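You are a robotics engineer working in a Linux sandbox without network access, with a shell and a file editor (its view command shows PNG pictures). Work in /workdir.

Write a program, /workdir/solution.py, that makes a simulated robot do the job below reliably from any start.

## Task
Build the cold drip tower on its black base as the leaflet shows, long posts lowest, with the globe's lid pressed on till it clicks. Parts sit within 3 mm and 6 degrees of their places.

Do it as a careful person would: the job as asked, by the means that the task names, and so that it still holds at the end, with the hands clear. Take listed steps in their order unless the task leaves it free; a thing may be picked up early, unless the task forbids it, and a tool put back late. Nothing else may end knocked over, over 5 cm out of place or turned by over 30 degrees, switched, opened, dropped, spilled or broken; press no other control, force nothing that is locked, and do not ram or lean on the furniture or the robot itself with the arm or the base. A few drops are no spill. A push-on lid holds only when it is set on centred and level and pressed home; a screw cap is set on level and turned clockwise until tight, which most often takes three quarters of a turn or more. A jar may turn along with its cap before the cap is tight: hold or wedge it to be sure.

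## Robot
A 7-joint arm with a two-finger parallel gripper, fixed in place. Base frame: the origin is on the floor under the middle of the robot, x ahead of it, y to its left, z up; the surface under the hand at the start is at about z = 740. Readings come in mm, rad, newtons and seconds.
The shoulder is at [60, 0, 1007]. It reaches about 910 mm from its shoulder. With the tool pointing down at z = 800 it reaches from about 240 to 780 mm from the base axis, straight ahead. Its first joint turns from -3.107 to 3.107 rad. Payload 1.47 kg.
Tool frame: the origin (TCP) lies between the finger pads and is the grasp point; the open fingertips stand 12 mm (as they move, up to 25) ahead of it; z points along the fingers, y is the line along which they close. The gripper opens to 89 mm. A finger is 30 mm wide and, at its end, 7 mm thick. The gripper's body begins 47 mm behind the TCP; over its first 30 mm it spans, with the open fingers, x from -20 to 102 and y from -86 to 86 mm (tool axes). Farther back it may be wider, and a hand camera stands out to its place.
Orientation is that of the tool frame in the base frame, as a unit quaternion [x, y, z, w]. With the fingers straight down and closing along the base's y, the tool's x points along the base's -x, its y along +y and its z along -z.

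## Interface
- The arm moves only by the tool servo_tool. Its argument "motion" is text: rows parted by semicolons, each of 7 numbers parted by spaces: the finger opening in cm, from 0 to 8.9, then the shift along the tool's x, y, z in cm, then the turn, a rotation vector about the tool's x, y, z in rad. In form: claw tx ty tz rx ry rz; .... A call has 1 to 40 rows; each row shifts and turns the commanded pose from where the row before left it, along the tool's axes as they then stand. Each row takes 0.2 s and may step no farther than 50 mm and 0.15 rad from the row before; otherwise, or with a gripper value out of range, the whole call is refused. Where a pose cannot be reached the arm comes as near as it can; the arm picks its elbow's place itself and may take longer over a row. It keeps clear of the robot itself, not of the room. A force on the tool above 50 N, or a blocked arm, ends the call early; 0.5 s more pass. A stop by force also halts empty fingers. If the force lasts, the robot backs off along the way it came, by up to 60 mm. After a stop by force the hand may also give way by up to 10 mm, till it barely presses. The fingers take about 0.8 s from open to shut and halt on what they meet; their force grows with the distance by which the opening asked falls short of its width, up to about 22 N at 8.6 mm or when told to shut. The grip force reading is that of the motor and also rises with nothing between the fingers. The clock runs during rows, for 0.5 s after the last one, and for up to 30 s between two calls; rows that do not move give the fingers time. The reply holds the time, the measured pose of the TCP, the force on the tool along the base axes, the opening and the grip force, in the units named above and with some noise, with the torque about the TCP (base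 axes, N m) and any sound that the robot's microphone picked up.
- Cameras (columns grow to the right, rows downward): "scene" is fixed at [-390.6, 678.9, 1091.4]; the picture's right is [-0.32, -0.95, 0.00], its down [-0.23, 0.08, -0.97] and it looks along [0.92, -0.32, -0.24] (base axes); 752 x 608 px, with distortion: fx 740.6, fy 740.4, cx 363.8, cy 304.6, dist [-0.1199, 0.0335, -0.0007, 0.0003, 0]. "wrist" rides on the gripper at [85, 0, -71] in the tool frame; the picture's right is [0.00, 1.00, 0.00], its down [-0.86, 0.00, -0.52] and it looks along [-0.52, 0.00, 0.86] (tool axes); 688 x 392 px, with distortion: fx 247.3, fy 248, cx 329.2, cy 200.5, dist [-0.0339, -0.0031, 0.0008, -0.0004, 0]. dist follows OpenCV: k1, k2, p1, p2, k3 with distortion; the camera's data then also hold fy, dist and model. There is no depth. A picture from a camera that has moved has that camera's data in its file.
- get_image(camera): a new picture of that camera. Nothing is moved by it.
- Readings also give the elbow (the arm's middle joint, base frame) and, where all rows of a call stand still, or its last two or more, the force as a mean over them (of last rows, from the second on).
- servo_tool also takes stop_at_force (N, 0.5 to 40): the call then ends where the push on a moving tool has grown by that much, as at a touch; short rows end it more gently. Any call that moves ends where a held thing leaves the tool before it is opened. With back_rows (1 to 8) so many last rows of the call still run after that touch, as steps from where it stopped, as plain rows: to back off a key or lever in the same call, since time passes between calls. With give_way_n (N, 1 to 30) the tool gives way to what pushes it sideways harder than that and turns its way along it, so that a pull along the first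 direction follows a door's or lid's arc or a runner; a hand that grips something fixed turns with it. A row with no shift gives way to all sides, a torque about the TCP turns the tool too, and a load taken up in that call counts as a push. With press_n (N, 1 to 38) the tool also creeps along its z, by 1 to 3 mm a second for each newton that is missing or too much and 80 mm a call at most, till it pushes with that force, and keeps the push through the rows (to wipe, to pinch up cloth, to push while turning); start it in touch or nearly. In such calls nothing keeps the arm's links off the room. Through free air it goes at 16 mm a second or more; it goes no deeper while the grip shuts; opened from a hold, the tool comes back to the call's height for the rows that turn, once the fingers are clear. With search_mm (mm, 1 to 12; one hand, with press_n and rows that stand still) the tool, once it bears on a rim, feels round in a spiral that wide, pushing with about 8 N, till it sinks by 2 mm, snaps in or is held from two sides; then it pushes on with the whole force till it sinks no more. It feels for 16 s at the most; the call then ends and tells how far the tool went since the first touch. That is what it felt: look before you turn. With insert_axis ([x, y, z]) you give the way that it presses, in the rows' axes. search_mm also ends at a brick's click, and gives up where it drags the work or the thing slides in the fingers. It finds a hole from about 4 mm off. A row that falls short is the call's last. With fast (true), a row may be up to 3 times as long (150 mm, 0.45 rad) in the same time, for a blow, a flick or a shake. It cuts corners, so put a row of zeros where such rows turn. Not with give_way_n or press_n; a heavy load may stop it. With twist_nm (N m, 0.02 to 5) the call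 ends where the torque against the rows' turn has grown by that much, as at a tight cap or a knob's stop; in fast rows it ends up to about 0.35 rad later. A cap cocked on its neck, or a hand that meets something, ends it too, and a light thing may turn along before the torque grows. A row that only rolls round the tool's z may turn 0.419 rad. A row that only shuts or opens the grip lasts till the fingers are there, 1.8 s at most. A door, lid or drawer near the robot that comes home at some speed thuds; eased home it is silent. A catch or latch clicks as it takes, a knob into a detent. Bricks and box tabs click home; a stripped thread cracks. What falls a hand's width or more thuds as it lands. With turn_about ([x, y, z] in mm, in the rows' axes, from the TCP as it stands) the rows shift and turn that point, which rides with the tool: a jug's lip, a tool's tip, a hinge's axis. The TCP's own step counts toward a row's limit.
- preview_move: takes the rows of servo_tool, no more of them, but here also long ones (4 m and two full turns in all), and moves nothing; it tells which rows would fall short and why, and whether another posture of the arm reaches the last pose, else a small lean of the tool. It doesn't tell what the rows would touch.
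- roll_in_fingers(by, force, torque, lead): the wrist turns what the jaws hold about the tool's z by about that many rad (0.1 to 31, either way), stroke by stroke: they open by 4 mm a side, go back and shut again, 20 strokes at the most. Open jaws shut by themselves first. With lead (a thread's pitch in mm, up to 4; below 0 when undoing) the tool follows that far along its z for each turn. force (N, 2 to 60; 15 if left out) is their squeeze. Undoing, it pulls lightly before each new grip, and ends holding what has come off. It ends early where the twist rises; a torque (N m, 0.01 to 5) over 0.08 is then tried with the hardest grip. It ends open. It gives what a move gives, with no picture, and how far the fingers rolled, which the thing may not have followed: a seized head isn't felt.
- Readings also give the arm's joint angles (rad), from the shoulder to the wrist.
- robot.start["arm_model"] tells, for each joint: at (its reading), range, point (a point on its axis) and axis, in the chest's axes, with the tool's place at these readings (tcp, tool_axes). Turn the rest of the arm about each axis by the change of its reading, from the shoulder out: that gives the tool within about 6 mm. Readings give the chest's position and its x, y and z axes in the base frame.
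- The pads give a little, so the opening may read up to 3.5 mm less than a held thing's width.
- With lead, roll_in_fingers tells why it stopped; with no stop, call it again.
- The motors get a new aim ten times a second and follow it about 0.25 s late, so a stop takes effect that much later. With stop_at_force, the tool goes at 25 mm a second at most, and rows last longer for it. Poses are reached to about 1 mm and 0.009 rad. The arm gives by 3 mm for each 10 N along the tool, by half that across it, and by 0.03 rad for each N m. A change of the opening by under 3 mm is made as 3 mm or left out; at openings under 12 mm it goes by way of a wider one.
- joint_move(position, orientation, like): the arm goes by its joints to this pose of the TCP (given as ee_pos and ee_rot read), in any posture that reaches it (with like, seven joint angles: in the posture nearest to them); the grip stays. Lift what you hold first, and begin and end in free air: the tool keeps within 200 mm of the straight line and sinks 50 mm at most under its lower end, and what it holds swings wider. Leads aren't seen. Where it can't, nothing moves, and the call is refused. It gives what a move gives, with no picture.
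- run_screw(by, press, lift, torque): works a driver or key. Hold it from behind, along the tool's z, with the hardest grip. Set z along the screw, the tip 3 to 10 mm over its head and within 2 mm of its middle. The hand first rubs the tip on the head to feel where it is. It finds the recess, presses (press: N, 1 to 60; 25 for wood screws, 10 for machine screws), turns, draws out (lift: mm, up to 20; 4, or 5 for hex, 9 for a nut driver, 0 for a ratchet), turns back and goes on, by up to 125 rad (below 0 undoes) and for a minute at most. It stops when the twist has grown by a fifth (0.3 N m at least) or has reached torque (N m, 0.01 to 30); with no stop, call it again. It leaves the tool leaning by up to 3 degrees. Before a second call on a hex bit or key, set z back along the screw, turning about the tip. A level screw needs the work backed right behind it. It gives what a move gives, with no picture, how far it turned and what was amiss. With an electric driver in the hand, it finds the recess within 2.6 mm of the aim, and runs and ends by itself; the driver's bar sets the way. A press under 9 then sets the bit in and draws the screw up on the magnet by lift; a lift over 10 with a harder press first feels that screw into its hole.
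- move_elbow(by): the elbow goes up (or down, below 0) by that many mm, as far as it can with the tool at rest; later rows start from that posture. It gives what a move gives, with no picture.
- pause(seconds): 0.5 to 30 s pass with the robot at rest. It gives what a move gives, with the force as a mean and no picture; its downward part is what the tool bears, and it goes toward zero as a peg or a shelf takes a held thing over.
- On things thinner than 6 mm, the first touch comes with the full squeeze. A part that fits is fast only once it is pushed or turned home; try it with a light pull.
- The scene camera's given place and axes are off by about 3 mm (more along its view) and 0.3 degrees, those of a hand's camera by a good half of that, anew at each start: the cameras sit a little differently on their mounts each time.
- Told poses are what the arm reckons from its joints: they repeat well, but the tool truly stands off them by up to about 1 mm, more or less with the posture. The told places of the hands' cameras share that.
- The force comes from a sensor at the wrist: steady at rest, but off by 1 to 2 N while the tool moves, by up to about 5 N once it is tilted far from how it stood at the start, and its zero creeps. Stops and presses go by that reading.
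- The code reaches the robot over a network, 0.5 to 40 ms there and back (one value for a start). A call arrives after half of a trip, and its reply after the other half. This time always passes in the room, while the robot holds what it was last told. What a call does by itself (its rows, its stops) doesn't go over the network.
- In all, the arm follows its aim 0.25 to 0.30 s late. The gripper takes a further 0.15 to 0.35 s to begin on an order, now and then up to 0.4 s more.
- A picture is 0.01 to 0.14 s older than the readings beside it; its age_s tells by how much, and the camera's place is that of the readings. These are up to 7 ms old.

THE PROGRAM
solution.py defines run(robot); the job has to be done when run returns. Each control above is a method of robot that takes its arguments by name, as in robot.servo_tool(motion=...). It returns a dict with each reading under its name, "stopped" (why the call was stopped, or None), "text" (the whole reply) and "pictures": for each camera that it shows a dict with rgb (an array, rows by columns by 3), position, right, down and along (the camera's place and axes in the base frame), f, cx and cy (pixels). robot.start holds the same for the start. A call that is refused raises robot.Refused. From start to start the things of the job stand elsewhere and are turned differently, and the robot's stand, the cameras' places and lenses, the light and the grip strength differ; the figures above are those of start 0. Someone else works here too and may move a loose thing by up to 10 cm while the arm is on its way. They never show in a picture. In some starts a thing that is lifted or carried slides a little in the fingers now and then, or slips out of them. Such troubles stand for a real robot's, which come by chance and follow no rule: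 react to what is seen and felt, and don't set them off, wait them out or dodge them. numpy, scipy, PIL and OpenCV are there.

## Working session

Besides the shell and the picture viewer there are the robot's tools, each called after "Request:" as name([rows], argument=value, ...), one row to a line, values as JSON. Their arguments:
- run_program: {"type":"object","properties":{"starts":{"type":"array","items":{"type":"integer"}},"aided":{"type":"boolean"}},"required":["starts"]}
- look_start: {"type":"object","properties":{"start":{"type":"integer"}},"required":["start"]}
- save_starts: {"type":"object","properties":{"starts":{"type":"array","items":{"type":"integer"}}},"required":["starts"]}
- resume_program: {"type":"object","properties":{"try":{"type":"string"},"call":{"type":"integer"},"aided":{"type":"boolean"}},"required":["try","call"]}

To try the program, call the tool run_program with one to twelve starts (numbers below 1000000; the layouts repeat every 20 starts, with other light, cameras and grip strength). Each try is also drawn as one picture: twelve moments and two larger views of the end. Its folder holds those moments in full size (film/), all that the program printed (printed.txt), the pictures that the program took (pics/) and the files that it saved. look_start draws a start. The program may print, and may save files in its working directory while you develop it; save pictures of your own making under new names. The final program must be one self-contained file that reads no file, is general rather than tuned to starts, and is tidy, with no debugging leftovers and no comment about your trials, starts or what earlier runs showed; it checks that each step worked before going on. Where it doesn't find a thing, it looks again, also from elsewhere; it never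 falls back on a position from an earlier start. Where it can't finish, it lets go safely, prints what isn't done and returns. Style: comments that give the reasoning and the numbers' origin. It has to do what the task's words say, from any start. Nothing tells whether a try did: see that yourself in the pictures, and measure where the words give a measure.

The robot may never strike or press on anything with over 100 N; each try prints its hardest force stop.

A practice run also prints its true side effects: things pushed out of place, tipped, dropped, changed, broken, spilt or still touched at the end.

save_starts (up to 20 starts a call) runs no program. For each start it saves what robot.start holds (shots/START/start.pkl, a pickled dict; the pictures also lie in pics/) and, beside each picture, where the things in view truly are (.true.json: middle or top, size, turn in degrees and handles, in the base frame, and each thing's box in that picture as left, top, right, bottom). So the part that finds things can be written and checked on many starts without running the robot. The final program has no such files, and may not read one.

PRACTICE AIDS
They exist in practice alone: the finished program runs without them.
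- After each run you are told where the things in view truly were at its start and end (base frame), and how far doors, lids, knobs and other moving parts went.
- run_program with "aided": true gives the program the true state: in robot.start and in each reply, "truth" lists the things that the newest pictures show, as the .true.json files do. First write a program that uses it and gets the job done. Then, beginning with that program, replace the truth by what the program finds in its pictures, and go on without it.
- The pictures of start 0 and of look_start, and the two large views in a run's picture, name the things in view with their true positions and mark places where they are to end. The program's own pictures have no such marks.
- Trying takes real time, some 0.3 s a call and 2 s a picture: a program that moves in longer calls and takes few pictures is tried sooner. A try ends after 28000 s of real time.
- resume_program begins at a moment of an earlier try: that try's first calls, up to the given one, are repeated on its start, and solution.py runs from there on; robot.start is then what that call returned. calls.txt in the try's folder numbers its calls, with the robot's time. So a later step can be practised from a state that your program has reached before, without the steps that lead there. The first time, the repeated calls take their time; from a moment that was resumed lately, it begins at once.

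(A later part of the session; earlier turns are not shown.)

```bash
cd /workdir; cat src/60_job.py dev/debug.py dev/mk.sh dev/build.sh
```

```text
# -------------------------------------------------------------------------------------------- the job

# The leaflet's steps: the kind of part, the earlier steps whose parts it sits on (0 is the base), and how far
# its foot is above the foot of those. Three long posts stand on the base's pins and three short ones on theirs.
STEPS = [('base', [], 0), ('carafe', [0], 16), ('long post', [0], 16), ('long post', [0], 16), ('long post', [0], 16),
         ('plate', [2, 3, 4], 96), ('cylinder', [5], -16), ('disc', [6], 31), ('spreader', [6], 68),
         ('short post', [2], 108), ('short post', [3], 108), ('short post', [4], 108),
         ('plate', [9, 10, 11], 70), ('globe', [12], -9), ('lid', [13], 90), ('rod', [14], -61)]

# How far above its seat a part can first touch what it goes into or onto.
ENTRY = {'carafe': 6, 'long post': 12, 'short post': 11, 'plate': 23, 'cylinder': 28, 'disc': 43,
         'spreader': 6, 'globe': 21, 'lid': 6, 'rod': 79}


class Job:
    def __init__(self, robot):
        self.robot = robot
        self.arm = Arm(robot)
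        self.furniture, self.loose, self.tower = [], [], []
        self.held = None       # the thing in the hand
        self.grasp = None      # the hand's pose in that thing's axes
        self.survey_views = []

    def things(self, without=None):
        return [thing for thing in self.furniture + self.loose + self.tower if thing is not without]

    # ---- moving about

    def carry_along(self):
        """Puts the held thing where the hand now has it."""
        self.held.axes = self.arm.tool @ self.grasp[1].T
        self.held.foot = self.arm.tcp - self.held.axes @ self.grasp[0]

    def note_grasp(self):
        self.grasp = (self.arm.tcp - self.held.foot) @ self.held.axes, self.held.axes.T @ self.arm.tool

    def expect(self, stopped, doing):
        """Checks that a move ran to its end and that the hand still has what it had."""
        if self.held and self.arm.width < HOLDS[self.held.kind][1] - 7:
            kind, self.held = self.held.kind, None
            raise Trouble(f'the {kind} left the fingers while {doing}')
        if self.held:
            self.carry_along()
        if stopped:
            raise Trouble(f'while {doing}: {stopped}')

    def travel(self, tcp, tool, opening=None):
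        arm = self.arm
        load = (self.held.shape.skin(8) - self.grasp[0]) @ self.grasp[1] if self.held else []
        if opening is not None and abs(opening - arm.opening) > 2:
            arm.opening = opening
        places, tools, clear = plan_path(arm.polar(), to_polar(tcp, tool), max(arm.width, arm.opening), load, self.things())
        self.expect(arm.servo(zip(places[1:], tools[1:]), rest=2), 'on the way')

    def look_round(self, point, distance, count):
        views = []
        for pose in viewpoints(point, distance, count, self.arm.width, self.things()):
            self.travel(*pose)
            views.append(self.arm.view())
        return views

    # ---- finding the parts

    def first_bearing(self):
        """Where the base is as seen from the shoulder, from the scene camera, or else where the hand is."""
        camera = self.arm.cameras['scene']
        picture = self.robot.start['pictures']['scene']
        camera.wood = View(picture, camera).wood
        grid = bench_map(SHOULDER, 760)
        away = np.linalg.norm((grid - SHOULDER)[..., :2], axis=-1)
        found = find_parts(['base'], [View(picture, camera)], grid, (away > 300) & (away < 760) & (grid[..., 0] > 0), [])
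        point = found[0].foot if found else self.arm.tcp
        return np.arctan2(point[1], point[0] - SHOULDER[0])

    def sweep(self, bearing, offset=0.0):
        """Pictures of the bench from high up, in a near and a far row that span the arm's share of it."""
        height = max([1080] + [thing.foot[2] + thing.shape.height + 60 for thing in self.tower])
        stops = [(350, side, -0.3) for side in (-30, 0, 30)] + [(570, side, -0.5) for side in (38, 19, 0, -19, -36)]
        views = []
        for distance, side, lean in stops:
            self.travel(*from_polar([distance, bearing + np.radians(side + offset), height, 0, lean, 0]), opening=89)
            views.append(self.arm.view())
        return views

    def survey(self):
        """Finds the bench, what stands on it and the base, and measures how the wrist camera sits."""
        arm = self.arm
        camera = arm.cameras['wrist']
        bearing = self.first_bearing()
        self.expect(arm.line(np.r_[arm.tcp[:2], max(arm.tcp[2], 1050)]), 'rising')
        views = self.sweep(bearing)
        camera.wood = np.median([view.wood for view in views], 0)
        self.grid = bench_map(SHOULDER + 480 * level(bearing), 680)
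        self.bench = find_bench(views, self.grid)
        self.furniture = find_leaflets(views, self.grid, self.bench)
        for leaflet in self.furniture:   # its pictures of the parts are not parts
            under = (self.grid - leaflet.foot) @ turn_z(leaflet.yaw)
            self.bench &= (np.abs(under[..., 0]) > 230) | (under[..., 1] < 0)
        self.furniture += find_rack(views, self.grid, self.bench)
        flats = find_parts(['base', 'plate', 'plate'], views, self.grid, self.bench, self.furniture)
        if not flats or flats[0].kind != 'base':
            raise Trouble('the base is not to be seen')
        self.tower, self.loose = flats[:1], flats[1:]

        # The camera's error on its mount turns with the hand while the base stays put, so views of the base
        # with the hand twisted three ways tell the two apart.
        over = to_polar(flats[0].foot + 200 * UP, DOWN)
        twisted = []
        for twist in (1.9, 0, -1.9):
            self.travel(*from_polar([min(over[0], 620), over[1], over[2], 0, 0, twist]))
            twisted.append(arm.view())
        fit([(thing, freedom(3, 0, 0, 0.05)) for thing in flats], views + twisted, flats, (5, 3, 3), freedom(1.2, 2.5, 0.003, 0.003))
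        for rack in self.furniture:
            if rack.kind == 'rack':
                fit([(rack, freedom(3, 0, 0, 0.03))], views + twisted, flats)
        self.bearing = over[1]
        self.take_stock(views, self.grid, self.bench)

    def missing(self):
        kinds = [kind for kind, _, _ in STEPS]
        for thing in self.tower + self.loose + [self.held] * bool(self.held):
            kinds.remove(thing.kind)
        return kinds

    def take_stock(self, views, grid, allowed):
        """Looks in these views for all parts whose place is not known."""
        found = find_parts(self.missing(), views, grid, allowed, self.things())
        self.loose += found
        for thing in found:
            thing.views = views
            if thing.kind == 'rod' and thing.tilt < 0.1 and not any(other.kind == 'rod stand' for other in self.furniture):
                self.furniture.append(Thing('rod stand', np.r_[thing.foot[:2], BENCH]))

    def on_bench(self, points):
        cells = np.rint((points - self.grid[0, 0])[..., :2] / CELL).astype(int).clip(0, len(self.grid) - 1)
        return self.bench[cells[..., 0], cells[..., 1]]

    def look_again(self, thing):
        """Finds a loose thing anew round where it was: someone may have moved it by up to 100 mm."""
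        views = self.look_round(thing.middle, 260, 4)
        self.loose.remove(thing)
        self.drop_stale(views)
        grid = bench_map(thing.middle, 200)
        self.take_stock(views, grid, self.on_bench(grid))

    def drop_stale(self, views):
        """Forgets the loose things that these views show not to be there, and gives them."""
        stale = []
        for thing in self.loose:
            clear = [view for view in views if view.shows(thing.place(thing.shape.skin(12))).mean() > 0.8
                     and not hidden(thing.middle[None] + thing.axis * thing.shape.height / 2, view.pose()[0], self.things(thing))[0]]
            if clear and likeness(thing, clear, self.things()) < 0.2:
                stale.append(thing)
        self.loose = [thing for thing in self.loose if thing not in stale]
        return stale

    def choose(self, kind):
        """A loose part of this kind; of several, the one most in the others' way to the tower."""
        for offset in (None, 9, -9):
            if offset is not None:
                views = self.sweep(self.bearing, offset)
                self.drop_stale(views)
                self.take_stock(views, self.grid, self.bench)
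            parts = [thing for thing in self.loose if thing.kind == kind]
            if parts:
                return min(parts, key=lambda thing: flat_gap(thing.foot, SHOULDER) * (-1 if kind == 'plate' else 1))
        raise Trouble(f'no {kind} is to be seen')

    # ---- picking up

    def still_there(self, thing, close):
        """Measures a thing once more from where the hand is. Gives how far it turned out to be off, or
        raises if the picture does not show it there."""
        view = self.arm.view()
        before = thing.copy()
        if thing.tilt > 0.1:
            support = fit([(thing, freedom(1, 1, 0.02, 0.02))], thing.views + [view], self.things(), (3, 3))[0]
        else:
            support = fit([(thing, freedom(0.7 if close else 2, 0, 0, 0.02 * (thing.kind == 'plate')))], [view], self.things(), (5, 3))[0]
        score = np.sqrt(support * likeness(thing, [view], self.things()))
        self.log('seen', thing, close=close, support=support, score=score, moved=thing.middle - before.middle, view=view)
        if score < 0.25:
            return None
        return before

    def pick(self, thing, stance):
        arm = self.arm
        _, width, _, rise = HOLDS[thing.kind]
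        grasp = (stance.tcp - thing.foot) @ thing.axes, thing.axes.T @ stance.tool
        back = -BACK_OFF * stance.tool[:, 2]
        self.travel(stance.tcp + back, stance.tool, stance.opening)
        if not self.still_there(thing, False):
            self.look_again(thing)
            raise Trouble(f'the {thing.kind} was not where it had been seen')
        tcp, tool = thing.place(grasp[0]), thing.axes @ grasp[1]
        arm.line(tcp + 0.8 * back, tool, rest=0)
        stopped = arm.line(tcp, tool, step=8, stop_at_force=6)
        if stopped or not self.still_there(thing, True):
            arm.line(arm.tcp + back, step=10)
            self.look_again(thing)
            raise Trouble(f'the hand met something on its way to the {thing.kind}' if stopped else f'the {thing.kind} had gone')
        arm.trim(thing.place(grasp[0]), thing.axes @ grasp[1], within=0.9)
        arm.grip(0)
        if abs(arm.width - width + 1) > 3:
            felt = arm.width
            arm.grip(stance.opening)
            arm.line(arm.tcp + back, step=10)
            self.look_again(thing)
            raise Trouble(f'the fingers shut to {felt:.0f} mm on the {thing.kind}, which is {width:.0f} wide')
        # The pads have brought the thing to the middle between them, and its axis into their plane.
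        across = arm.tool[:, 1]
        pinch = thing.place(grasp[0])
        thing.shift(np.r_[across * ((arm.tcp - pinch) @ across), 0, 0, 0])
        if thing.kind != 'plate':
            thing.axes = turn(turn_between(thing.axis, unit(thing.axis - across * (thing.axis @ across)))) @ thing.axes
            thing.foot -= across * ((thing.foot - arm.tcp) @ across)
        self.loose.remove(thing)
        self.held = thing
        self.note_grasp()
        self.log('gripped', thing)
        self.expect(arm.line(arm.aim[0] + rise * UP, step=10), 'lifting it')
        self.check_hold(arm.view())

    def check_hold(self, view):
        """Sees whether the held thing has slid or swung between the pads, and takes that over."""
        arm, thing = self.arm, self.held
        trial = thing.copy()
        x, y, z = arm.tool.T
        pinch = arm.tcp + 15 * z
        motions = [np.r_[3 * x, 0, 0, 0], np.r_[3 * z, 0, 0, 0], 0.08 * np.r_[np.cross(y, thing.middle - pinch), y]]
        support = fit([(trial, np.array(motions).T)], [view], self.things(), (8, 4, 3))[0]
        self.log('hold', thing, support=support, moved=(trial.foot - thing.foot) @ arm.tool,
                 swung=np.degrees(turn_between(thing.axis, trial.axis) @ y), view=view, trial=trial)

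    # ---- setting down

    def goal(self, step):
        """Where the part of a step belongs, by the parts that it sits on as they are now."""
        kind, under, height = STEPS[step]
        seats = [self.tower[i] for i in under]
        foot = np.mean([seat.foot + seat.axis * height for seat in seats], 0)
        axes = self.tower[0].axes
        if kind == 'long post':
            foot = foot + axes @ POST_PLACES[step - 2]
        if kind == 'plate':
            spokes = [(seat.foot - foot) @ axes for seat in seats]
            axes = axes @ turn_z(np.mean([wrap(np.arctan2(s[1], s[0]), 2 * np.pi / 3) for s in spokes]))
        return Thing(kind, foot, axes)

    def measure_tower(self, view):
        """Shifts the whole tower by what a view shows of its topmost disc, the base or a plate."""
        disc = [thing for thing in self.tower if thing.kind in ('base', 'plate')][-1]
        trial = disc.copy()
        support = fit([(trial, freedom(2, 0, 0, 0.01))], [view], self.things(disc) + [self.held] * bool(self.held), (5, 3))[0]
        self.log('tower', disc, support=support, moved=trial.foot - disc.foot, turned=np.degrees(wrap(trial.yaw - disc.yaw)), view=view)
        if support > 0.3:
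            spin, pivot = trial.axes @ disc.axes.T, disc.foot
            for thing in self.tower:
                thing.foot, thing.axes = trial.foot + spin @ (thing.foot - pivot), spin @ thing.axes

    def pose_for(self, goal, like):
        """The hand's pose nearest to like that has the held thing at its goal."""
        axes = like @ self.grasp[1].T
        axes = turn(turn_between(axes[:, 2], goal.axis)) @ axes
        if goal.kind == 'plate':
            axes = turn_z(wrap(goal.yaw - np.arctan2(axes[1, 0], axes[0, 0]), 2 * np.pi / 3)) @ axes
        return goal.foot + axes @ self.grasp[0], axes @ self.grasp[1]

    def put(self, goal_now, entry):
        """Sets the held thing down by touch at the goal that goal_now gives, and lets go of it."""
        arm, thing = self.arm, self.held
        stance = best_stance(goal_now(), self.grasp, self.things(), placing=True)
        if stance is None:
            raise Trouble(f'there is no room for the hand to set the {thing.kind} down')
        self.travel(stance.tcp + (entry + 14) * UP, stance.tool)
        view = arm.view()
        self.check_hold(view)
        self.measure_tower(view)
        tcp, tool = self.pose_for(goal_now(), stance.tool)
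        self.expect(arm.line(tcp + (entry + 5) * UP, tool, step=5), 'lining it up')
        arm.trim(tcp + (entry + 5) * UP, tool)
        self.carry_along()
        self.log('lined up', thing, goal=goal_now())
        arm.line(arm.aim[0] - (entry + 10) * UP, step=3, stop_at_force=4)
        self.expect(None, 'setting it down')
        self.log('touch', thing, left=arm.tcp - tcp)
        if arm.tcp[2] - tcp[2] > 3:
            arm.servo([], rest=2, press_n=8, search_mm=4, insert_axis=(-UP @ arm.tool).tolist())
            self.expect(None, 'feeling for its seat')
            self.log('search', thing, left=arm.tcp - tcp)
        if arm.tcp[2] - tcp[2] > 3:
            arm.line(arm.tcp + (entry + 14 - arm.tcp[2] + tcp[2]) * UP, step=5)
            self.expect(None, 'lifting it off')
            raise Trouble(f'the {thing.kind} did not go into its seat')
        arm.grip(stance.opening)
        thing.foot[2], self.held = goal_now().foot[2], None
        thing.axes = turn(turn_between(thing.axis, UP)) @ thing.axes
        arm.line(arm.aim[0] - BACK_OFF * arm.tool[:, 2], step=12)

    def press_lid(self):
        """Presses the lid home with the shut fingertips; the pads alone would slide on it."""
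        arm, lid = self.arm, self.tower[-1]
        top = lid.foot + lid.shape.height * UP
        spot = to_polar(top, DOWN)
        for lean in np.radians([0, 8, 16, 24, 32]):
            tool = from_polar([*spot[:3], 0, -lean, 0])[1]
            tcp = top - tool @ [-15 * (lean > 0), 0, fingertip(0)]   # a leaning finger touches with its corner
            if posture(tcp + 25 * UP, tool)[3] < 0.7:
                break
        self.travel(tcp + 25 * UP, tool)
        arm.grip(0)
        for force in (16, 24, 32):
            arm.line(tcp + 5 * UP, tool, step=10)
            arm.line(tcp - 14 * UP, tool, step=2, stop_at_force=force)
            self.log('press', lid, left=arm.tcp - tcp)
            arm.line(tcp + 25 * UP, tool, step=10)
            if 'snap' in arm.heard or 'click' in arm.heard:
                lid.foot[2] -= 1
                return
        raise Trouble('the lid did not click')

    def do_step(self, step):
        kind = STEPS[step][0]
        if not self.held:
            thing = self.choose(kind)
            stance = plan_move(thing, self.goal(step), self.things(thing))
            if stance is None:
                raise Trouble(f'there is no way to take the {kind}')
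            self.log('plan', thing, cost=stance.cost, polar=to_polar(stance.tcp, stance.tool), opening=stance.opening)
            self.pick(thing, stance)
        thing = self.held
        self.arm.heard = ''
        self.put(lambda: self.goal(step), ENTRY[kind])
        self.tower.append(thing)
        view = self.arm.view()
        trial = thing.copy()
        support = fit([(trial, freedom(1.5, 0, 0, 0.01 * (kind == 'plate')))], [view], self.things(thing), (4, 3))[0]
        self.log('placed', thing, support=support, moved=trial.foot - thing.foot, view=view, trial=trial)
        if kind == 'plate':
            thing.foot, thing.axes = trial.foot, trial.axes
        if kind == 'lid':
            self.press_lid()

    def build(self):
        self.survey()
        self.log('survey')
        troubles = 0
        while len(self.tower) < len(STEPS):
            try:
                self.do_step(len(self.tower))
            except Trouble as trouble:
                print('Trouble:', trouble)
                troubles += 1
                if troubles > 4:
                    raise

    def log(self, *args, **kwargs):
        pass


def run(robot):
    job = Job(robot)
    try:
        job.build()
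    except Trouble as trouble:
        print('Not done:', trouble)


# ======== development wrapper
import pickle as _pk, time as _time
np.set_printoptions(precision=1, suppress=True, linewidth=200)
_N={'tower base':'base','small carafe':'carafe','long post':'long post','short post':'short post','tower plate':'plate','grounds cylinder':'cylinder','filter disc':'disc','drip spreader':'spreader','water globe':'globe','globe lid':'lid','drip valve rod':'rod'}
class _Spy:
    def __init__(s,r): s.r=r; s.start=r.start; s.n=0; s.truth=[]; s.pic=0
    def __getattr__(s,name):
        def call(**k):
            out=getattr(s.r,name)(**k); s.n+=1
            if name=='get_image':
                s.pic=s.n
                if 'truth' in out: t=out['truth']; s.truth=t['things'] if isinstance(t,dict) else t
            else:
                if out.get('heard'): _w('    HEARD %d %s'%(s.n,out['heard']))
                if out.get('stopped') and 'as much as was asked' not in out['stopped']: _w('    STOP %d %s'%(s.n,out['stopped'][:150]))
            return out
        return call
_L=[]; _REC=[]
def _w(t): _L.append(t); open('log.txt','a').write(t+'\n')
def _err(job,thing):
    c=[t for t in job.robot.truth if _N.get(t['name'])==thing.kind]
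    if not c: return ''
    mid=thing.middle+(6*UP if thing.kind=='base' else 0)
    t=min(c,key=lambda t:np.linalg.norm(mid-t['centre']))
    y=' yaw %.1f'%np.degrees(wrap(thing.yaw-np.radians(t['yaw']+90),np.radians(120))) if thing.kind in('base','plate') else ''
    return ' ERR%s tilt %.0f/%d%s'%(mid-t['centre'],np.degrees(thing.tilt),t['tilt'],y)
def _log(job,tag,thing=None,view=None,trial=None,goal=None,**k):
    if tag=='survey':
        _w('camera %s'%(job.arm.cameras['wrist'].offset*[1,1,1,57,57,57]))
        for t in job.things(): _w('  %s %s tilt %.0f s %.2f'%(t.kind,t.middle,np.degrees(t.tilt),getattr(t,'score',0)))
        return
    txt=' '.join('%s %s'%(a,('%.2f'%b if isinstance(b,float) else b)) for a,b in k.items())
    if view is not None: txt+=_err(job,thing)+(' TRIAL'+_err(job,trial) if trial else '')
    if tag in('touch','search','press','gripped'): txt+=' F%s w%.1f'%(np.array(job.arm.reply['wrist_force']),job.arm.width)
    _w('%s%d %s %s %s'%('' if tag=='plan' else '  ',job.robot.n,tag,thing.kind if thing else '',txt))
    if view is not None:
        dump=lambda t:(t.kind,t.foot.copy(),t.axes.copy())
        _REC.append(dict(tag=tag,pic=job.robot.pic,thing=dump(thing),things=[dump(t) for t in job.things()],held=job.held and dump(job.held),hand=(job.arm.tcp,job.arm.tool,job.arm.width),offset=job.arm.cameras['wrist'].offset,wood=job.arm.cameras['wrist'].wood,truth=job.robot.truth))
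Job.log=_log
_run=run; _print=print
def print(*a):
    _w('!! '+' '.join(map(str,a))); _print(*a)
def run(robot):
    t0=_time.time()
    try: _run(_Spy(robot))
    finally: _pk.dump(_REC,open('rec.pkl','wb')); _w('real time %.0f cpu %.0f'%(_time.time()-t0,_time.process_time()))
#!/bin/sh
cd /workdir; cat src/[0-9]*.py > dev/sol.py; cat dev/sol.py dev/debug.py > solution.py; python3 -c "import ast;ast.parse(open('solution.py').read())"
#!/bin/sh
cd /workdir; cat src/[0-9]*.py > ${1:-dev/sol.py}
```

```bash
cd /workdir; ls runs; ls runs/012_start0; cat runs/012_start0/log.txt | cut -c1-220; cat dev/tv.py dev/data.py dev/t2.py dev/t4.py
```

```text
002_start5
003_start5
004_start5
005_start5
006_start5
007_start5
008_start5
009_start17
010_start100
010_start101
010_start102
010_start103
010_start104
010_start105
010_start106
010_start107
010_start108
010_start109
011_start110
011_start111
011_start112
011_start113
011_start114
011_start115
011_start116
011_start117
011_start118
011_start119
012_start0
calls.txt
film
film.png
log.txt
pics
printed.txt
rec.pkl
solution.py
camera [-1.5  1.1  1.   0.   0.3 -0. ]
  leaflet [804.3 396.5 876.9] tilt 28 s 0.00
  rack [585.2 224.6 755. ] tilt 0 s 0.00
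  rod stand [710.2  67.8 764. ] tilt 0 s 0.00
  plate [223.1 391.2 746. ] tilt 0 s 0.74
  plate [381.1 545.8 746. ] tilt 0 s 0.69
  long post [113.7 547.  809.5] tilt 0 s 0.75
  short post [198.5 547.4 791. ] tilt 0 s 0.71
  long post [198.8 632.6 809.5] tilt 0 s 0.71
  long post [156.2 590.  809.5] tilt 0 s 0.70
  short post [155.8 505.1 791. ] tilt 0 s 0.68
  short post [241.  590.2 791. ] tilt 0 s 0.67
  rod [710.2  67.8 794. ] tilt 0 s 0.50
  lid [572.   20.3 749. ] tilt 0 s 0.73
  spreader [716.6 278.3 748. ] tilt 0 s 0.76
  disc [678.6   7.6 757.5] tilt 0 s 0.49
  cylinder [313.6 228.8 777. ] tilt 0 s 0.60
  globe [673.  167.7 788. ] tilt 0 s 0.58
  carafe [784.1 105.1 777. ] tilt 0 s 0.57
  base [493.7 339.9 748. ] tilt 0 s 0.69
23 plan carafe cost 0.61 polar [729.4   0.1 820.9   0.   -0.3   0. ] opening 63.60
  25 seen carafe close False support 0.37 score 0.38 moved [-0.4 -0.2  0. ] ERR[-0.3 -0.1  0. ] tilt 0/0
  28 seen carafe close True support 0.28 score 0.36 moved [-0.6  0.3  0. ] ERR[-0.9  0.2  0. ] tilt 0/0
  30 gripped carafe  F[0.3 0.5 0.5] w43.3
  32 hold carafe support 0.31 moved [-1.3 -0.  -0.9] swung -1.28 ERR[-0.6 -0.3  0.6] tilt 0/0 TRIAL ERR[-1.3 -0.4  1.1] tilt 1/0
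  34 hold carafe support 0.38 moved [ 1.5  0.  -1.3] swung 0.08 ERR[ 0.8 -1.  -0.8] tilt 0/0 TRIAL ERR[ 1.2 -0.1  0.9] tilt 0/0
  34 tower base support 0.78 moved [ 0.5 -1.   0. ] turned -0.02 ERR[0.7 0.9 0. ] tilt 0/0 yaw -0.6
  38 lined up carafe 
  39 touch carafe left [ 0.4  0.4 -0.3] F[ 0.   0.8 -0.2] w43.3
  42 placed carafe support 0.36 moved [-0.8  1.   0. ] ERR[ 0.6 -1.6  0. ] tilt 0/0 TRIAL ERR[-0.2 -0.6  0. ] tilt 0/0
42 plan long post cost 0.27 polar [549.7   1.5 843.3   0.    0.   -0.1] opening 38.00
  44 seen long post close False support 0.73 score 0.80 moved [ 0.2 -1.8  0. ] ERR[-0.   0.3  0.5] tilt 0/0
  47 seen long post close True support 0.73 score 0.82 moved [-0.1 -0.3  0. ] ERR[-0.1 -0.   0.5] tilt 0/0
  51 gripped long post  F[0.5 0.3 0.2] w17.6
  53 hold long post support 0.60 moved [0.4 0.  0.6] swung 1.12 ERR[ 0.5 -0.6 -0.4] tilt 0/1 TRIAL ERR[ 0.4 -1.4 -1. ] tilt 1/1
  55 hold long post support 0.48 moved [0.1 0.  0.5] swung 0.71 ERR[-0.1 -0.3  0.8] tilt 0/0 TRIAL ERR[-0.6 -0.6  0.3] tilt 1/0
  55 tower base support 0.47 moved [-0.5  0.1  0. ] turned 0.03 ERR[ 1.1 -0.1  0. ] tilt 0/0 yaw -0.6
  59 lined up long post 
  60 touch long post left [ 0.4 -0.2  0.4] F[ 0.  -0.7  0.3] w17.6
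  63 placed long post support 0.71 moved [-1.6 -0.1  0. ] ERR[ 1.2 -0.   0.5] tilt 0/0 TRIAL ERR[-0.4 -0.2  0.5] tilt 0/0
63 plan long post cost 0.28 polar [597.8   1.4 843.3   0.    0.   -0. ] opening 38.00
  65 seen long post close False support 0.62 score 0.74 moved [ 0.3 -2.1  0. ] ERR[ 0.4 -0.1  0.5] tilt 0/0
  68 seen long post close True support 0.63 score 0.77 moved [-0.2 -0.4  0. ] ERR[ 0.2 -0.5  0.5] tilt 0/0
  69 gripped long post  F[0.2 0.1 0. ] w17.6
  71 hold long post support 0.57 moved [ 0.1 -0.   0.9] swung 1.39 ERR[0.4 0.1 0.1] tilt 0/0 TRIAL ERR[ 0.1 -1.3 -0.8] tilt 1/0
  73 hold long post support 0.53 moved [0.7 0.  0.6] swung 1.10 ERR[-0.1 -0.6  0. ] tilt 0/0 TRIAL ERR[-0.4 -1.  -0.6] tilt 1/0
  73 tower base support 0.65 moved [0.1 0.2 0. ] turned -0.00 ERR[0.6 0.  0. ] tilt 0/0 yaw -0.5
  74 lined up long post 
  75 touch long post left [1.4 0.1 0.4] F[ 0.8 -0.3  0.3] w17.6
  78 placed long post support 0.73 moved [-1.1 -0.9  0. ] ERR[1.3 0.6 0.5] tilt 0/0 TRIAL ERR[ 0.2 -0.3  0.5] tilt 0/0
78 plan long post cost 0.28 polar [647.7   1.4 843.3   0.    0.    0. ] opening 38.00
  80 seen long post close False support 0.65 score 0.75 moved [-0.  -2.5  0. ] ERR[-0.3  0.1  0.5] tilt 0/0
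  83 seen long post close True support 0.63 score 0.77 moved [-0.1 -0.2  0. ] ERR[-0.4 -0.1  0.5] tilt 0/0
  84 gripped long post  F[0.5 0.  0.3] w17.6
  86 hold long post support 0.58 moved [ 0.6 -0.   0.1] swung 1.26 ERR[ 0.3 -0.9 -0.4] tilt 0/0 TRIAL ERR[ 0.2 -1.6 -0.5] tilt 1/0
  88 hold long post support 0.49 moved [-0.7  0.   1.5] swung 0.66 ERR[ 0.2 -0.1  0.1] tilt 0/0 TRIAL ERR[-1.2 -0.5 -1.4] tilt 1/0
  88 tower base support 0.65 moved [-0.  -0.4  0. ] turned -0.01 ERR[ 0.8  0.3 -0. ] tilt 0/0 yaw -0.5
  92 lined up long post 
  93 touch long post left [-0.1 -0.1  0.1] F[0.8 0.  0.2] w17.6
  96 placed long post support 0.79 moved [-1.3  0.8  0. ] ERR[ 0.4 -0.7  0.5] tilt 0/0 TRIAL ERR[-0.9  0.1  0.5] tilt 0/0
96 plan plate cost 0.31 polar [616.7   1.1 764.    0.    0.    0.4] opening 73.70
  98 seen plate close False support 0.51 score 0.70 moved [ 0.7 -1.1  0. ] ERR[0.8 0.6 0. ] tilt 0/0 yaw -0.6
  101 seen plate close True support 0.43 score 0.64 moved [-0.5 -0.7  0. ] ERR[ 0.3 -0.   0. ] tilt 0/0 yaw -0.7
  103 gripped plate  F[-0.1 -0.1  0.2] w53.1
  105 hold plate support 0.54 moved [-0.2  0.  -0.5] swung -0.08 ERR[ 0.7 -0.1  0.5] tilt 0/0 yaw -0.7 TRIAL ERR[ 0.7 -0.3  1. ] tilt 0/0 yaw -0.7
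  107 hold plate support 0.44 moved [-1.2  0.  -0.1] swung -0.47 ERR[1.3 0.1 0.6] tilt 0/0 yaw -0.7 TRIAL ERR[ 0.2 -0.2  0.8] tilt 1/0 yaw -0.7
  107 tower base support 0.54 moved [-0.1  0.5  0. ] turned 0.00 ERR[ 0.8 -0.2 -0. ] tilt 0/0 yaw -0.5
  108 lined up plate 
  109 touch plate left [0.5 0.6 0.4] F[ 0.2 -0.1  0.1] w53.1
  112 placed plate support 0.61 moved [-1.4 -0.4  0. ] ERR[ 1.8  0.8 -0. ] tilt 0/0 yaw -0.8 TRIAL ERR[ 0.4  0.4 -0. ] tilt 0/0 yaw -0.8
112 plan cylinder cost 0.27 polar [341.6   0.7 814.5   0.    0.   -0. ] opening 73.70
  114 seen cylinder close False support 0.37 score 0.58 moved [ 0.3 -0.9  0. ] ERR[-0.1  0.9  0. ] tilt 0/0
  117 seen cylinder close True support 0.29 score 0.51 moved [ 0.1 -0.5  0. ] ERR[0.  0.3 0. ] tilt 0/0
  119 gripped cylinder  F[0.4 0.2 0.3] w54.0
  121 hold cylinder support 0.29 moved [ 1.8 -0.  -0.9] swung 0.87 ERR[ 0.1 -0.8  0.3] tilt 0/1 TRIAL ERR[1.1 0.  1.2] tilt 1/1
  123 hold cylinder support 0.28 moved [ 1.2  0.  -1.4] swung 0.50 ERR[-0.2 -0.4  0.3] tilt 0/1 TRIAL ERR[0.5 0.1 1.7] tilt 0/1
  123 tower plate support 0.57 moved [0.1 0.3 0. ] turned 0.03 ERR[ 0.4  0.4 -0. ] tilt 0/0 yaw -0.8
  127 lined up cylinder 
  128 touch cylinder left [0.9 0.3 0.6] F[-0.1 -0.2  0.6] w53.5
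  131 placed cylinder support 0.22 moved [-0.4  0.1  0. ] ERR[ 0.  -0.1 -0. ] tilt 0/0 TRIAL ERR[-0.4  0.  -0. ] tilt 0/0
131 plan disc cost 2.66 polar [618.6   0.  791.7   0.    0.    0.3] opening 31.70
  133 seen disc close False support 0.56 score 0.70 moved [-1.7 -1.1  0. ] ERR[-1.1 -0.5  0.5] tilt 0/0
  136 seen disc close True support 0.43 score 0.59 moved [-0.8 -0.1  0. ] ERR[-1.9 -0.6  0.5] tilt 0/0
  137 gripped disc  F[ 0.4  0.2 -0.2] w12.0
  139 hold disc support 0.31 moved [-1.2  0.   1. ] swung -0.60 ERR[-1.3 -1.3 -0.3] tilt 0/0 TRIAL ERR[-2.3 -1.7 -1.3] tilt 1/0
  141 hold disc support 0.27 moved [ 0.8 -0.   0.8] swung 1.16 ERR[-1.4 -1.7 -0.1] tilt 0/0 TRIAL ERR[-1.  -1.5 -0.9] tilt 1/0
  141 tower plate support 0.65 moved [ 0.3 -0.   0. ] turned -0.02 ERR[-0.5  0.7 -0. ] tilt 0/0 yaw -0.7
  145 lined up disc 
  146 touch disc left [-0.  -0.7 -0.2] F[ 0.4 -0.1  0.4] w12.0
  149 placed disc support 0.15 moved [-0.1  0.9  0. ] ERR[ -0.5  -2.  -55.5] tilt 0/0 TRIAL ERR[ -0.6  -1.1 -55.5] tilt 0/0
149 plan spreader cost 1.83 polar [711.8   0.4 769.1  -0.   -0.1  -0.1] opening 75.80
  151 seen spreader close False support 0.34 score 0.17 moved [-0.6 -0.6  0. ] ERR[-0.1  0.7  0. ] tilt 0/0
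!! Trouble: the spreader was not where it had been seen
159 plan spreader cost 1.82 polar [711.3   0.4 769.1  -0.   -0.1  -0.1] opening 75.80
  161 seen spreader close False support 0.33 score 0.20 moved [-0.5  0.6  0. ] ERR[0.9 0.3 0. ] tilt 0/0
!! Trouble: the spreader was not where it had been seen
169 plan spreader cost 1.82 polar [711.3   0.4 769.1  -0.   -0.1  -0.1] opening 75.80
  171 seen spreader close False support 0.63 score 0.77 moved [-1.  -0.3  0. ] ERR[ 0.1 -0.1  0. ] tilt 0/0
  174 seen spreader close True support 0.41 score 0.62 moved [0.3 0.3 0. ] ERR[0.4 0.2 0. ] tilt 0/0
  176 gripped spreader  F[0.4 0.3 0. ] w55.2
  178 hold spreader support 0.47 moved [-0.6  0.  -0.6] swung -2.34 ERR[ 0.  -0.1  0.3] tilt 0/0 TRIAL ERR[-0.3 -0.2  0.8] tilt 2/0
  180 hold spreader support 0.46 moved [-0.9  0.   0. ] swung -2.63 ERR[ 0.2 -0.8 -1. ] tilt 0/1 TRIAL ERR[-0.3 -1.1 -1.2] tilt 3/1
  180 tower plate support 0.83 moved [-0.   0.1  0. ] turned 0.01 ERR[-0.1  0.7 -0. ] tilt 0/0 yaw -0.8
  181 lined up spreader 
  182 touch spreader left [ 0.6  0.2 -4.4] F[ 0.5  0.6 -0.5] w55.2
  185 placed spreader support 0.13 moved [0.5 0.  0. ] ERR[ 1.   0.1 41. ] tilt 0/10 TRIAL ERR[ 1.5  0.1 41. ] tilt 0/10
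185 plan short post cost 0.27 polar [514.1   1.4 819.3   0.    0.    0. ] opening 38.00
  187 seen short post close False support 0.65 score 0.74 moved [ 0.8 -2.   0. ] ERR[0.6 0.1 0. ] tilt 0/0
  190 seen short post close True support 0.68 score 0.79 moved [-0.2 -0.   0. ] ERR[0.4 0.1 0. ] tilt 0/0
  191 gripped short post  F[0.5 0.1 0.1] w17.6
  193 hold short post support 0.61 moved [-0.4  0.   0.6] swung 0.53 ERR[0.3 0.3 0.4] tilt 0/0 TRIAL ERR[ 0.2 -0.5 -0.2] tilt 1/0
  195 hold short post support 0.35 moved [-0.5  0.  -0.4] swung 0.29 ERR[ 0.6 -0.1  0.6] tilt 0/0 TRIAL ERR[ 0.1 -0.5  1. ] tilt 0/0
  195 tower plate support 0.55 moved [-0.5 -0.1  0. ] turned -0.00 ERR[-0.2  0.8 -0. ] tilt 0/0 yaw -0.8
  196 lined up short post 
  197 touch short post left [ 0.1 -0.3  0.3] F[0.1 0.  0.5] w17.6
  200 placed short post support 0.64 moved [-1.1  0.   0. ] ERR[ 0.2  0.2 -0. ] tilt 0/0 TRIAL ERR[-0.9  0.2 -0. ] tilt 0/0
200 plan short post cost 0.37 polar [564.6   1.3 819.3   0.    0.    0.1] opening 38.00
  202 seen short post close False support 0.64 score 0.74 moved [ 0.3 -1.8  0. ] ERR[-0.3  0.6  0. ] tilt 0/0
  205 seen short post close True support 0.68 score 0.79 moved [ 0.2 -0.4  0. ] ERR[-0.1  0.2  0. ] tilt 0/0
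  206 gripped short post  F[ 1.1 -0.1 -0.1] w17.6
  208 hold short post support 0.42 moved [0.2 0.  0. ] swung 0.46 ERR[ 0.9 -0.5 -0.4] tilt 0/0 TRIAL ERR[ 0.9 -0.6 -0.4] tilt 0/0
  210 hold short post support 0.41 moved [-0.5  0.  -0.7] swung 0.33 ERR[ 0.  -0.7  0.4] tilt 0/0 TRIAL ERR[-0.7 -0.6  1.1] tilt 0/0
  210 tower plate support 0.88 moved [ 0.3 -0.2  0. ] turned -0.01 ERR[-0.7  0.6 -0. ] tilt 0/0 yaw -0.8
  214 lined up short post 
  215 touch short post left [-0.7  0.   0.1] F[ 0.3 -0.1  0.3] w17.6
  218 placed short post support 0.59 moved [-0.8  0.2  0. ] ERR[-0.   0.8 -0. ] tilt 0/0 TRIAL ERR[-0.8  1.  -0. ] tilt 0/0
218 plan short post cost 0.35 polar [617.4   1.3 819.3   0.    0.   -0.1] opening 38.00
  220 seen short post close False support 0.68 score 0.76 moved [ 0.1 -2.3  0. ] ERR[ 0.1 -0.   0. ] tilt 0/0
  223 seen short post close True support 0.72 score 0.81 moved [-0.  -0.6  0. ] ERR[ 0.1 -0.7  0. ] tilt 0/0
  225 gripped short post  F[0.4 0.1 0. ] w18.1
  227 hold short post support 0.60 moved [ 0.3 -0.   0.9] swung 0.76 ERR[-0.  -0.7  0.2] tilt 0/0 TRIAL ERR[-0.1 -1.  -0.7] tilt 1/0
  229 hold short post support 0.39 moved [ 0.1 -0.   0.2] swung 0.44 ERR[ 0.5 -0.3  0.5] tilt 0/0 TRIAL ERR[ 0.4 -0.5  0.3] tilt 0/0
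  229 tower plate support 0.86 moved [-0.1 -0.3  0. ] turned -0.02 ERR[ 0.6  0.5 -0. ] tilt 0/0 yaw -0.8
  233 lined up short post 
  234 touch short post left [0.7 0.1 0.1] F[-0.1 -0.2  0.6] w18.1
  237 placed short post support 0.54 moved [-0.8  0.2  0. ] ERR[ 0.9 -0.5 -0. ] tilt 0/0 TRIAL ERR[ 0.2 -0.3 -0. ] tilt 0/0
237 plan plate cost 0.30 polar [414.4   1.3 764.    0.    0.    0.2] opening 73.70
  239 seen plate close False support 0.62 score 0.77 moved [ 1.  -1.5  0. ] ERR[1.1 0.7 0. ] tilt 0/0 yaw -0.4
  242 seen plate close True support 0.50 score 0.69 moved [-0.1 -0.4  0. ] ERR[1.  0.3 0. ] tilt 0/0 yaw -0.6
  243 gripped plate  F[0.3 0.2 0.6] w53.1
  245 hold plate support 0.59 moved [ 1.2  0.  -0.4] swung 0.07 ERR[ 0.9 -0.1  0.5] tilt 0/0 yaw -0.5 TRIAL ERR[1.1 1.1 0.9] tilt 0/0 yaw -0.5
  247 hold plate support 0.42 moved [ 0.2  0.  -0.2] swung -0.46 ERR[-0.2 -0.7  0.6] tilt 0/0 yaw -0.9 TRIAL ERR[ 0.1 -0.6  0.9] tilt 0/0 yaw -0.9
  247 tower plate support 0.47 moved [-0.6 -0.   0. ] turned -0.00 ERR[ 0.5  0.1 -0. ] tilt 0/0 yaw -0.8
  249 lined up plate 
  250 touch plate left [-0.1  0.5  0.2] F[ 0.  -0.2  0.1] w53.1
  253 placed plate support 0.56 moved [-0.1  0.2  0. ] ERR[-0.1  0.3 -0. ] tilt 0/0 yaw -0.5 TRIAL ERR[-0.2  0.5 -0. ] tilt 0/0 yaw -0.5
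253 plan globe cost 0.27 polar [635.5   0.3 842.4   0.    0.    0.1] opening 67.30
  255 seen globe close False support 0.05 score 0.13 moved [-0.1  0.7  0. ] ERR[-10.1  49.5  10. ] tilt 0/61
!! Trouble: the globe was not where it had been seen
263 plan globe cost 2.54 polar [622.8   0.1 805.    0.9  -0.5  -0.4] opening 67.30
  265 seen globe close False support 0.39 score 0.47 moved [-0.2  0.   0.1] ERR[-0.  -0.4 -0.1] tilt 60/61
  268 seen globe close True support 0.41 score 0.48 moved [ 0.1 -0.3  0.2] ERR[ 0.1 -0.6  0.1] tilt 60/61
  272 gripped globe  F[ 0.1  1.9 -1.6] w47.2
  274 hold globe support 0.44 moved [ 1.1 -0.  -0.6] swung 0.25 ERR[ 0.5 -0.6  0. ] tilt 60/60 TRIAL ERR[ 1.1 -1.5  0.4] tilt 60/60
  276 hold globe support 0.31 moved [-1.3  0.  -0.9] swung -1.60 ERR[-0.5 -0.5  0.7] tilt 0/0 TRIAL ERR[-0.6 -0.6  1.2] tilt 2/0
  276 tower plate support 0.57 moved [0.2 0.3 0. ] turned 0.03 ERR[-0.2  0.5 -0. ] tilt 0/0 yaw -0.5
  277 lined up globe 
  278 touch globe left [-0.  -0.  11.7] F[0.5 0.4 0.5] w47.2
    STOP 279 stopped in row 2: it sank and bears again, or is held from two sides; the commanded pose is now the measured one
  279 search globe left [ 1.  -2.8  0.4] F[-0.2  0.6  0.3] w47.2
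  282 placed globe support 0.26 moved [-1.2  0.4  0. ] ERR[ 0.5 -1.3 -0. ] tilt 0/0 TRIAL ERR[-0.6 -0.8 -0. ] tilt 0/0
282 plan lid cost 1.14 polar [512.7   0.  769.8   0.    0.   -0. ] opening 71.70
  284 seen lid close False support 0.50 score 0.67 moved [0. 0. 0.] ERR[0.4 0.3 0. ] tilt 0/0
  287 seen lid close True support 0.38 score 0.54 moved [-0.1 -0.1  0. ] ERR[0.3 0.2 0. ] tilt 0/0
  288 gripped lid  F[ 0.5 -0.1 -0.1] w50.8
  290 hold lid support 0.43 moved [ 1.5 -0.  -2.2] swung 2.78 ERR[-0.1 -0.8 -0.6] tilt 0/0 TRIAL ERR[ 0.9 -0.8  1.6] tilt 3/0
  292 hold lid support 0.36 moved [ 1.4 -0.  -1.4] swung 2.17 ERR[ 0.  -0.9 -0.8] tilt 0/0 TRIAL ERR[ 0.8 -0.3  0.6] tilt 2/0
  292 tower plate support 0.57 moved [-0.1 -0.6  0. ] turned -0.13 ERR[-0.   0.8 -0. ] tilt 0/0 yaw 0.6
  296 lined up lid 
  297 touch lid left [-0.4  0.4  0.4] F[0.  0.2 0.9] w50.8
  300 placed lid support 0.58 moved [-0.4  1.2  0. ] ERR[-0.2 -1.3 -0. ] tilt 0/0 TRIAL ERR[-0.6 -0.1 -0. ] tilt 0/0
    HEARD 304 snap
  304 press lid left [-0.2  0.2  0.8] F[0.3 0.  0.3] w0.0
305 plan rod cost 0.95 polar [652.    0.1 855.8   0.   -0.1   0.1] opening 38.00
  307 seen rod close False support 0.58 score 0.66 moved [ 0.6 -1.4  0. ] ERR[-0.3 -0.5  0. ] tilt 0/1
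  310 seen rod close True support 0.56 score 0.70 moved [-0.   0.2  0. ] ERR[-0.3 -0.3  0. ] tilt 0/1
  311 gripped rod  F[0.6 0.2 0.4] w17.6
  313 hold rod support 0.15 moved [-0.9  0.   0.3] swung -0.43 ERR[-0.2 -1.7  0.5] tilt 0/1 TRIAL ERR[-0.7 -1.8  0.1] tilt 0/1
  315 hold rod support 0.15 moved [-0.5  0.   0. ] swung -0.48 ERR[-0.2 -1.1 -0.4] tilt 0/1 TRIAL ERR[-0.3 -1.2 -0.5] tilt 0/1
  315 tower plate support 0.67 moved [0.2 0.3 0. ] turned -0.01 ERR[-0.1  0.1 -0. ] tilt 0/0 yaw 0.4
  316 lined up rod 
  317 touch rod left [0.6 0.  0.2] F[0.1 0.3 0.3] w17.6
  320 placed rod support 0.49 moved [-0.  1.  0.] ERR[ 0.6 -0.7 -0. ] tilt 0/0 TRIAL ERR[ 0.5  0.3 -0. ] tilt 0/0
real time 1069 cpu 62
import sys; sys.path.insert(0,'/workdir/dev')
from data import *; from sol import *; from mont import mont
np.set_printoptions(precision=2,suppress=True,linewidth=170)
NAMES={'tower base':'base','small carafe':'carafe','long post':'long post','short post':'short post','tower plate':'plate','grounds cylinder':'cylinder','filter disc':'disc','drip spreader':'spreader','water globe':'globe','globe lid':'lid','drip valve rod':'rod'}
RC=np.array([[0,1,0],[-0.8572,0,-0.515],[-0.515,0,0.8572]])
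def hand_of(p,w=88.8):
    R=Rotation.from_matrix(np.array([p['right'],p['down'],p['along']]).T@RC).as_matrix(); return np.array(p['position'])-R@[85,0,-71.],R,w
def mkviews(pics,cam=None,w=88.8):
    cam=cam or Camera()
    if cam.wood is None: cam.wood=np.median([View(p,cam).wood for p in pics[:3]],0)
    V=[View(p,cam,hand_of(p,w)) for p in pics]
    for v,p in zip(V,pics): v.rgb=p['rgb']
    return V
def thing_of(t):
    k=NAMES[t['name']]; H=SHAPES[k].height
    x=Thing(k,[t['centre'][0],t['centre'][1],t['foot_top_z'][0]],turn_z(np.radians(t['yaw']+90))); x.t=t; return x
def loadpic(f):
    p=json.load(open(f[:-4]+'.json')); p['rgb']=cv2.imread(f)[:,:,::-1].copy(); return p
def draw(v,things,others=None,sc=3,around=None,half=60):
    im=cv2.resize(v.rgb[:,:,::-1],None,fx=sc,fy=sc,interpolation=cv2.INTER_CUBIC).copy()
    cs,_=cv2.findContours(v.open,cv2.RETR_LIST,cv2.CHAIN_APPROX_SIMPLE); cv2.drawContours(im,[c*sc for c in cs],-1,(255,128,0),1)
    for t in things:
        if isinstance(t.shape,Block):
            c=np.array([[x,y,z] for x in(-1,1) for y in(-1,1) for z in(0,2)])*t.shape.half
            for i in range(8):
                for j in range(i):
                    if bin(i^j).count('1')==1:
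                        uv,ok=v.project(t.place(np.linspace(c[i],c[j],40)))
                        for p in uv[ok]: cv2.circle(im,tuple(((p+.5)*sc).astype(int).tolist()),1,(255,0,255),-1)
            continue
        if not v.project(t.middle,margin=-40)[1]: continue
        e=Edges(t,v,things if others is None else others,3); uv=v.project(e.points)[0]; s=e.pull(np.zeros(len(uv)),1.0)[1]
        for p,q in zip(uv,s): cv2.circle(im,tuple(((p+.5)*sc).astype(int).tolist()),1,(0,int(255*min(1,q*1.5)),int(255*(1-min(1,q*1.5)))),-1)
    if around is not None:
        u=((v.project(around)[0])*sc).astype(int); im=cv2.getRectSubPix(im,(2*half*sc,2*half*sc),(float(u[0]),float(u[1])))
    return im
import pickle,glob,cv2,json,numpy as np
def runs(): return [d for d in sorted(glob.glob('/workdir/runs/01[01]_start*')) if glob.glob(d+'/log.pkl')]
def shots(d):
    log=pickle.load(open(d+'/log.pkl','rb')); fs=sorted(glob.glob(d+'/pics/*wrist.png'))[2:]
    out=[]
    for f,(tag,cam,p,q,j,T) in zip(fs,log):
        cam=dict(cam); cam['rgb']=cv2.imread(f)[:,:,::-1].copy()
        out.append(dict(tag=tag,pic=cam,ee_pos=p,ee_rot=q,joints=j,truth=T,file=f))
    return out
def alltruth(S):
    T={}
    for s in S:
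        for t in s['truth']:
            k=[k for k in T if k[0]==t['name'] and np.hypot(k[1]-t['centre'][0],k[2]-t['centre'][1])<(5 if t['name'] in('long post','short post','tower plate') else 1e9)]
            if not k: T[(t['name'],*t['centre'])]=t
    return list(T.values())
from tv import *
import time
KIT=['base','carafe']+['long post','short post']*3+['plate']*2+['cylinder','disc','spreader','globe','lid','rod']
ims=[]
for d in [runs()[int(a)] for a in sys.argv[1:]] or runs():
    S=shots(d)[:8]; V=mkviews([s['pic'] for s in S]); TT=alltruth(S); t0=time.time()
    b=[t for t in TT if t['name']=='tower base'][0]['centre']
    grid=bench_map(b,640); bench=find_bench(V,grid); L=find_leaflets(V,grid,bench); t1=time.time()
    allowed=bench.copy()
    for l in L:
        q=(grid-l.foot)@turn_z(l.yaw); allowed&=~((abs(q[...,0])<230)&(q[...,1]>0))
    F=find_parts(['base','plate','plate'],V,grid,allowed,L); fit([(f,freedom(3,0,0,.05)) for f in F],V,F,mount=freedom(1.2,2.5,.003,.003)); F+=find_parts([k for k in KIT if k not in('base','plate')],V,grid,allowed,L+F); t2=time.time(); R=find_rack(V,grid,allowed)
    out=[]
    for t in TT:
        c=[f for f in F if f.kind==NAMES[t['name']]]
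        if not c: out.append('MISSING '+t['name']); continue
        f=min(c,key=lambda f:flat_gap(f.middle,t['centre'])); p=f.place(f.shape.skin(3)); mid=(p.min(0)+p.max(0))/2; e=mid-t['centre']; e[2]=(p[:,2].min()-t['foot_top_z'][0])*(t['tilt']<5)
        ye=np.degrees(wrap(f.yaw-np.radians(t['yaw']+90),np.radians(120))) if f.kind in('base','plate') else 0
        if np.linalg.norm(e)>4.5 or abs(np.degrees(f.tilt)-t['tilt'])>3 or abs(ye)>1.5 or f.score<0.45: out.append(f"{f.kind} e{e} tilt {np.degrees(f.tilt):.0f}/{t['tilt']} yaw {ye:.1f} s{f.score:.2f}")
    print(d[-3:],'%.1f %.1f %.1f'%(t1-t0,t2-t1,time.time()-t2),len(L),'rack',[(round(np.degrees(r.yaw)),round(float(r.score),2)) for r in R],out)
    ims.append(cv2.resize(draw(V[5],F+L+R,sc=2),None,fx=.5,fy=.5,interpolation=cv2.INTER_AREA))
mont(ims[:8],2,'/tmp/v/a.png')
from tv import *
import time
# posture model against the logged joints
E=[]
for d in runs()[:3]:
    for s in shots(d):
        p=np.array(s['ee_pos']); R=Rotation.from_quat(s['ee_rot']).as_matrix(); e,w,f,st=posture(p[None],R[None]); E.append([st[0],s['joints'][5],s['joints'][4],s['joints'][6],to_polar(p,R)[5]])
print(np.array(E)[8:26:2])
def world(n):
    import util
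    T=[]
    for t in util.truth(n):
        x=thing_of(t)
        if t['tilt']<4 and not any(flat_gap(x.foot,y.foot)<3 for y in T): T.append(x)
    return T
for n in (0,5,18):
    T=world(n); base=[t for t in T if t.kind=='base'][0]; c=base.foot*[1,1,0]
    steps=[('carafe',c+756*UP)]+[('long post',base.place(p)+16*UP) for p in POST_PLACES]+[('plate',c+852*UP),('cylinder',c+836*UP),('disc',c+867*UP),('spreader',c+904*UP)]+[('short post',base.place(p)+124*UP) for p in POST_PLACES]+[('plate',c+934*UP),('globe',c+925*UP),('lid',c+1014*UP),('rod',c+953*UP)]
    done=[]; print(n,'tower r',round(flat_gap(c,SHOULDER)))
    for k,f in steps:
        x=[t for t in T if t.kind==k and t not in done]
        if not x: continue
        x=x[0]; g=Thing(k,f,base.axes); t0=time.time(); P=plan_move(x,g,[t for t in T if t is not x]); t1=time.time()
        if P:
            a,b=P; rise=HOLDS[k][3]; load=(x.place(x.shape.skin(8))-a.tcp)@a.tool
            path=plan_path(to_polar(a.tcp+rise*UP,a.tool),to_polar(b.tcp+rise*UP,b.tool),HOLDS[k][1],load,[t for t in T if t is not x])
            print(' ',k,round(flat_gap(x.foot,SHOULDER)),'pitch %d cost %.1f %.1f open %.0f %.0f tw %.1f %.1f'%(np.degrees(a.pitch),a.cost,b.cost,a.opening,b.opening,to_polar(a.tcp,a.tool)[5],to_polar(b.tcp,b.tool)[5]),'path',len(path[0]),round(path[0][:,2].max()),round(path[2]),'%.1f %.1f s'%(t1-t0,time.time()-t1))
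        else: print(' ',k,round(flat_gap(x.foot,SHOULDER)),'NONE')
        x.foot,x.axes=g.foot,g.axes; done.append(x)
```

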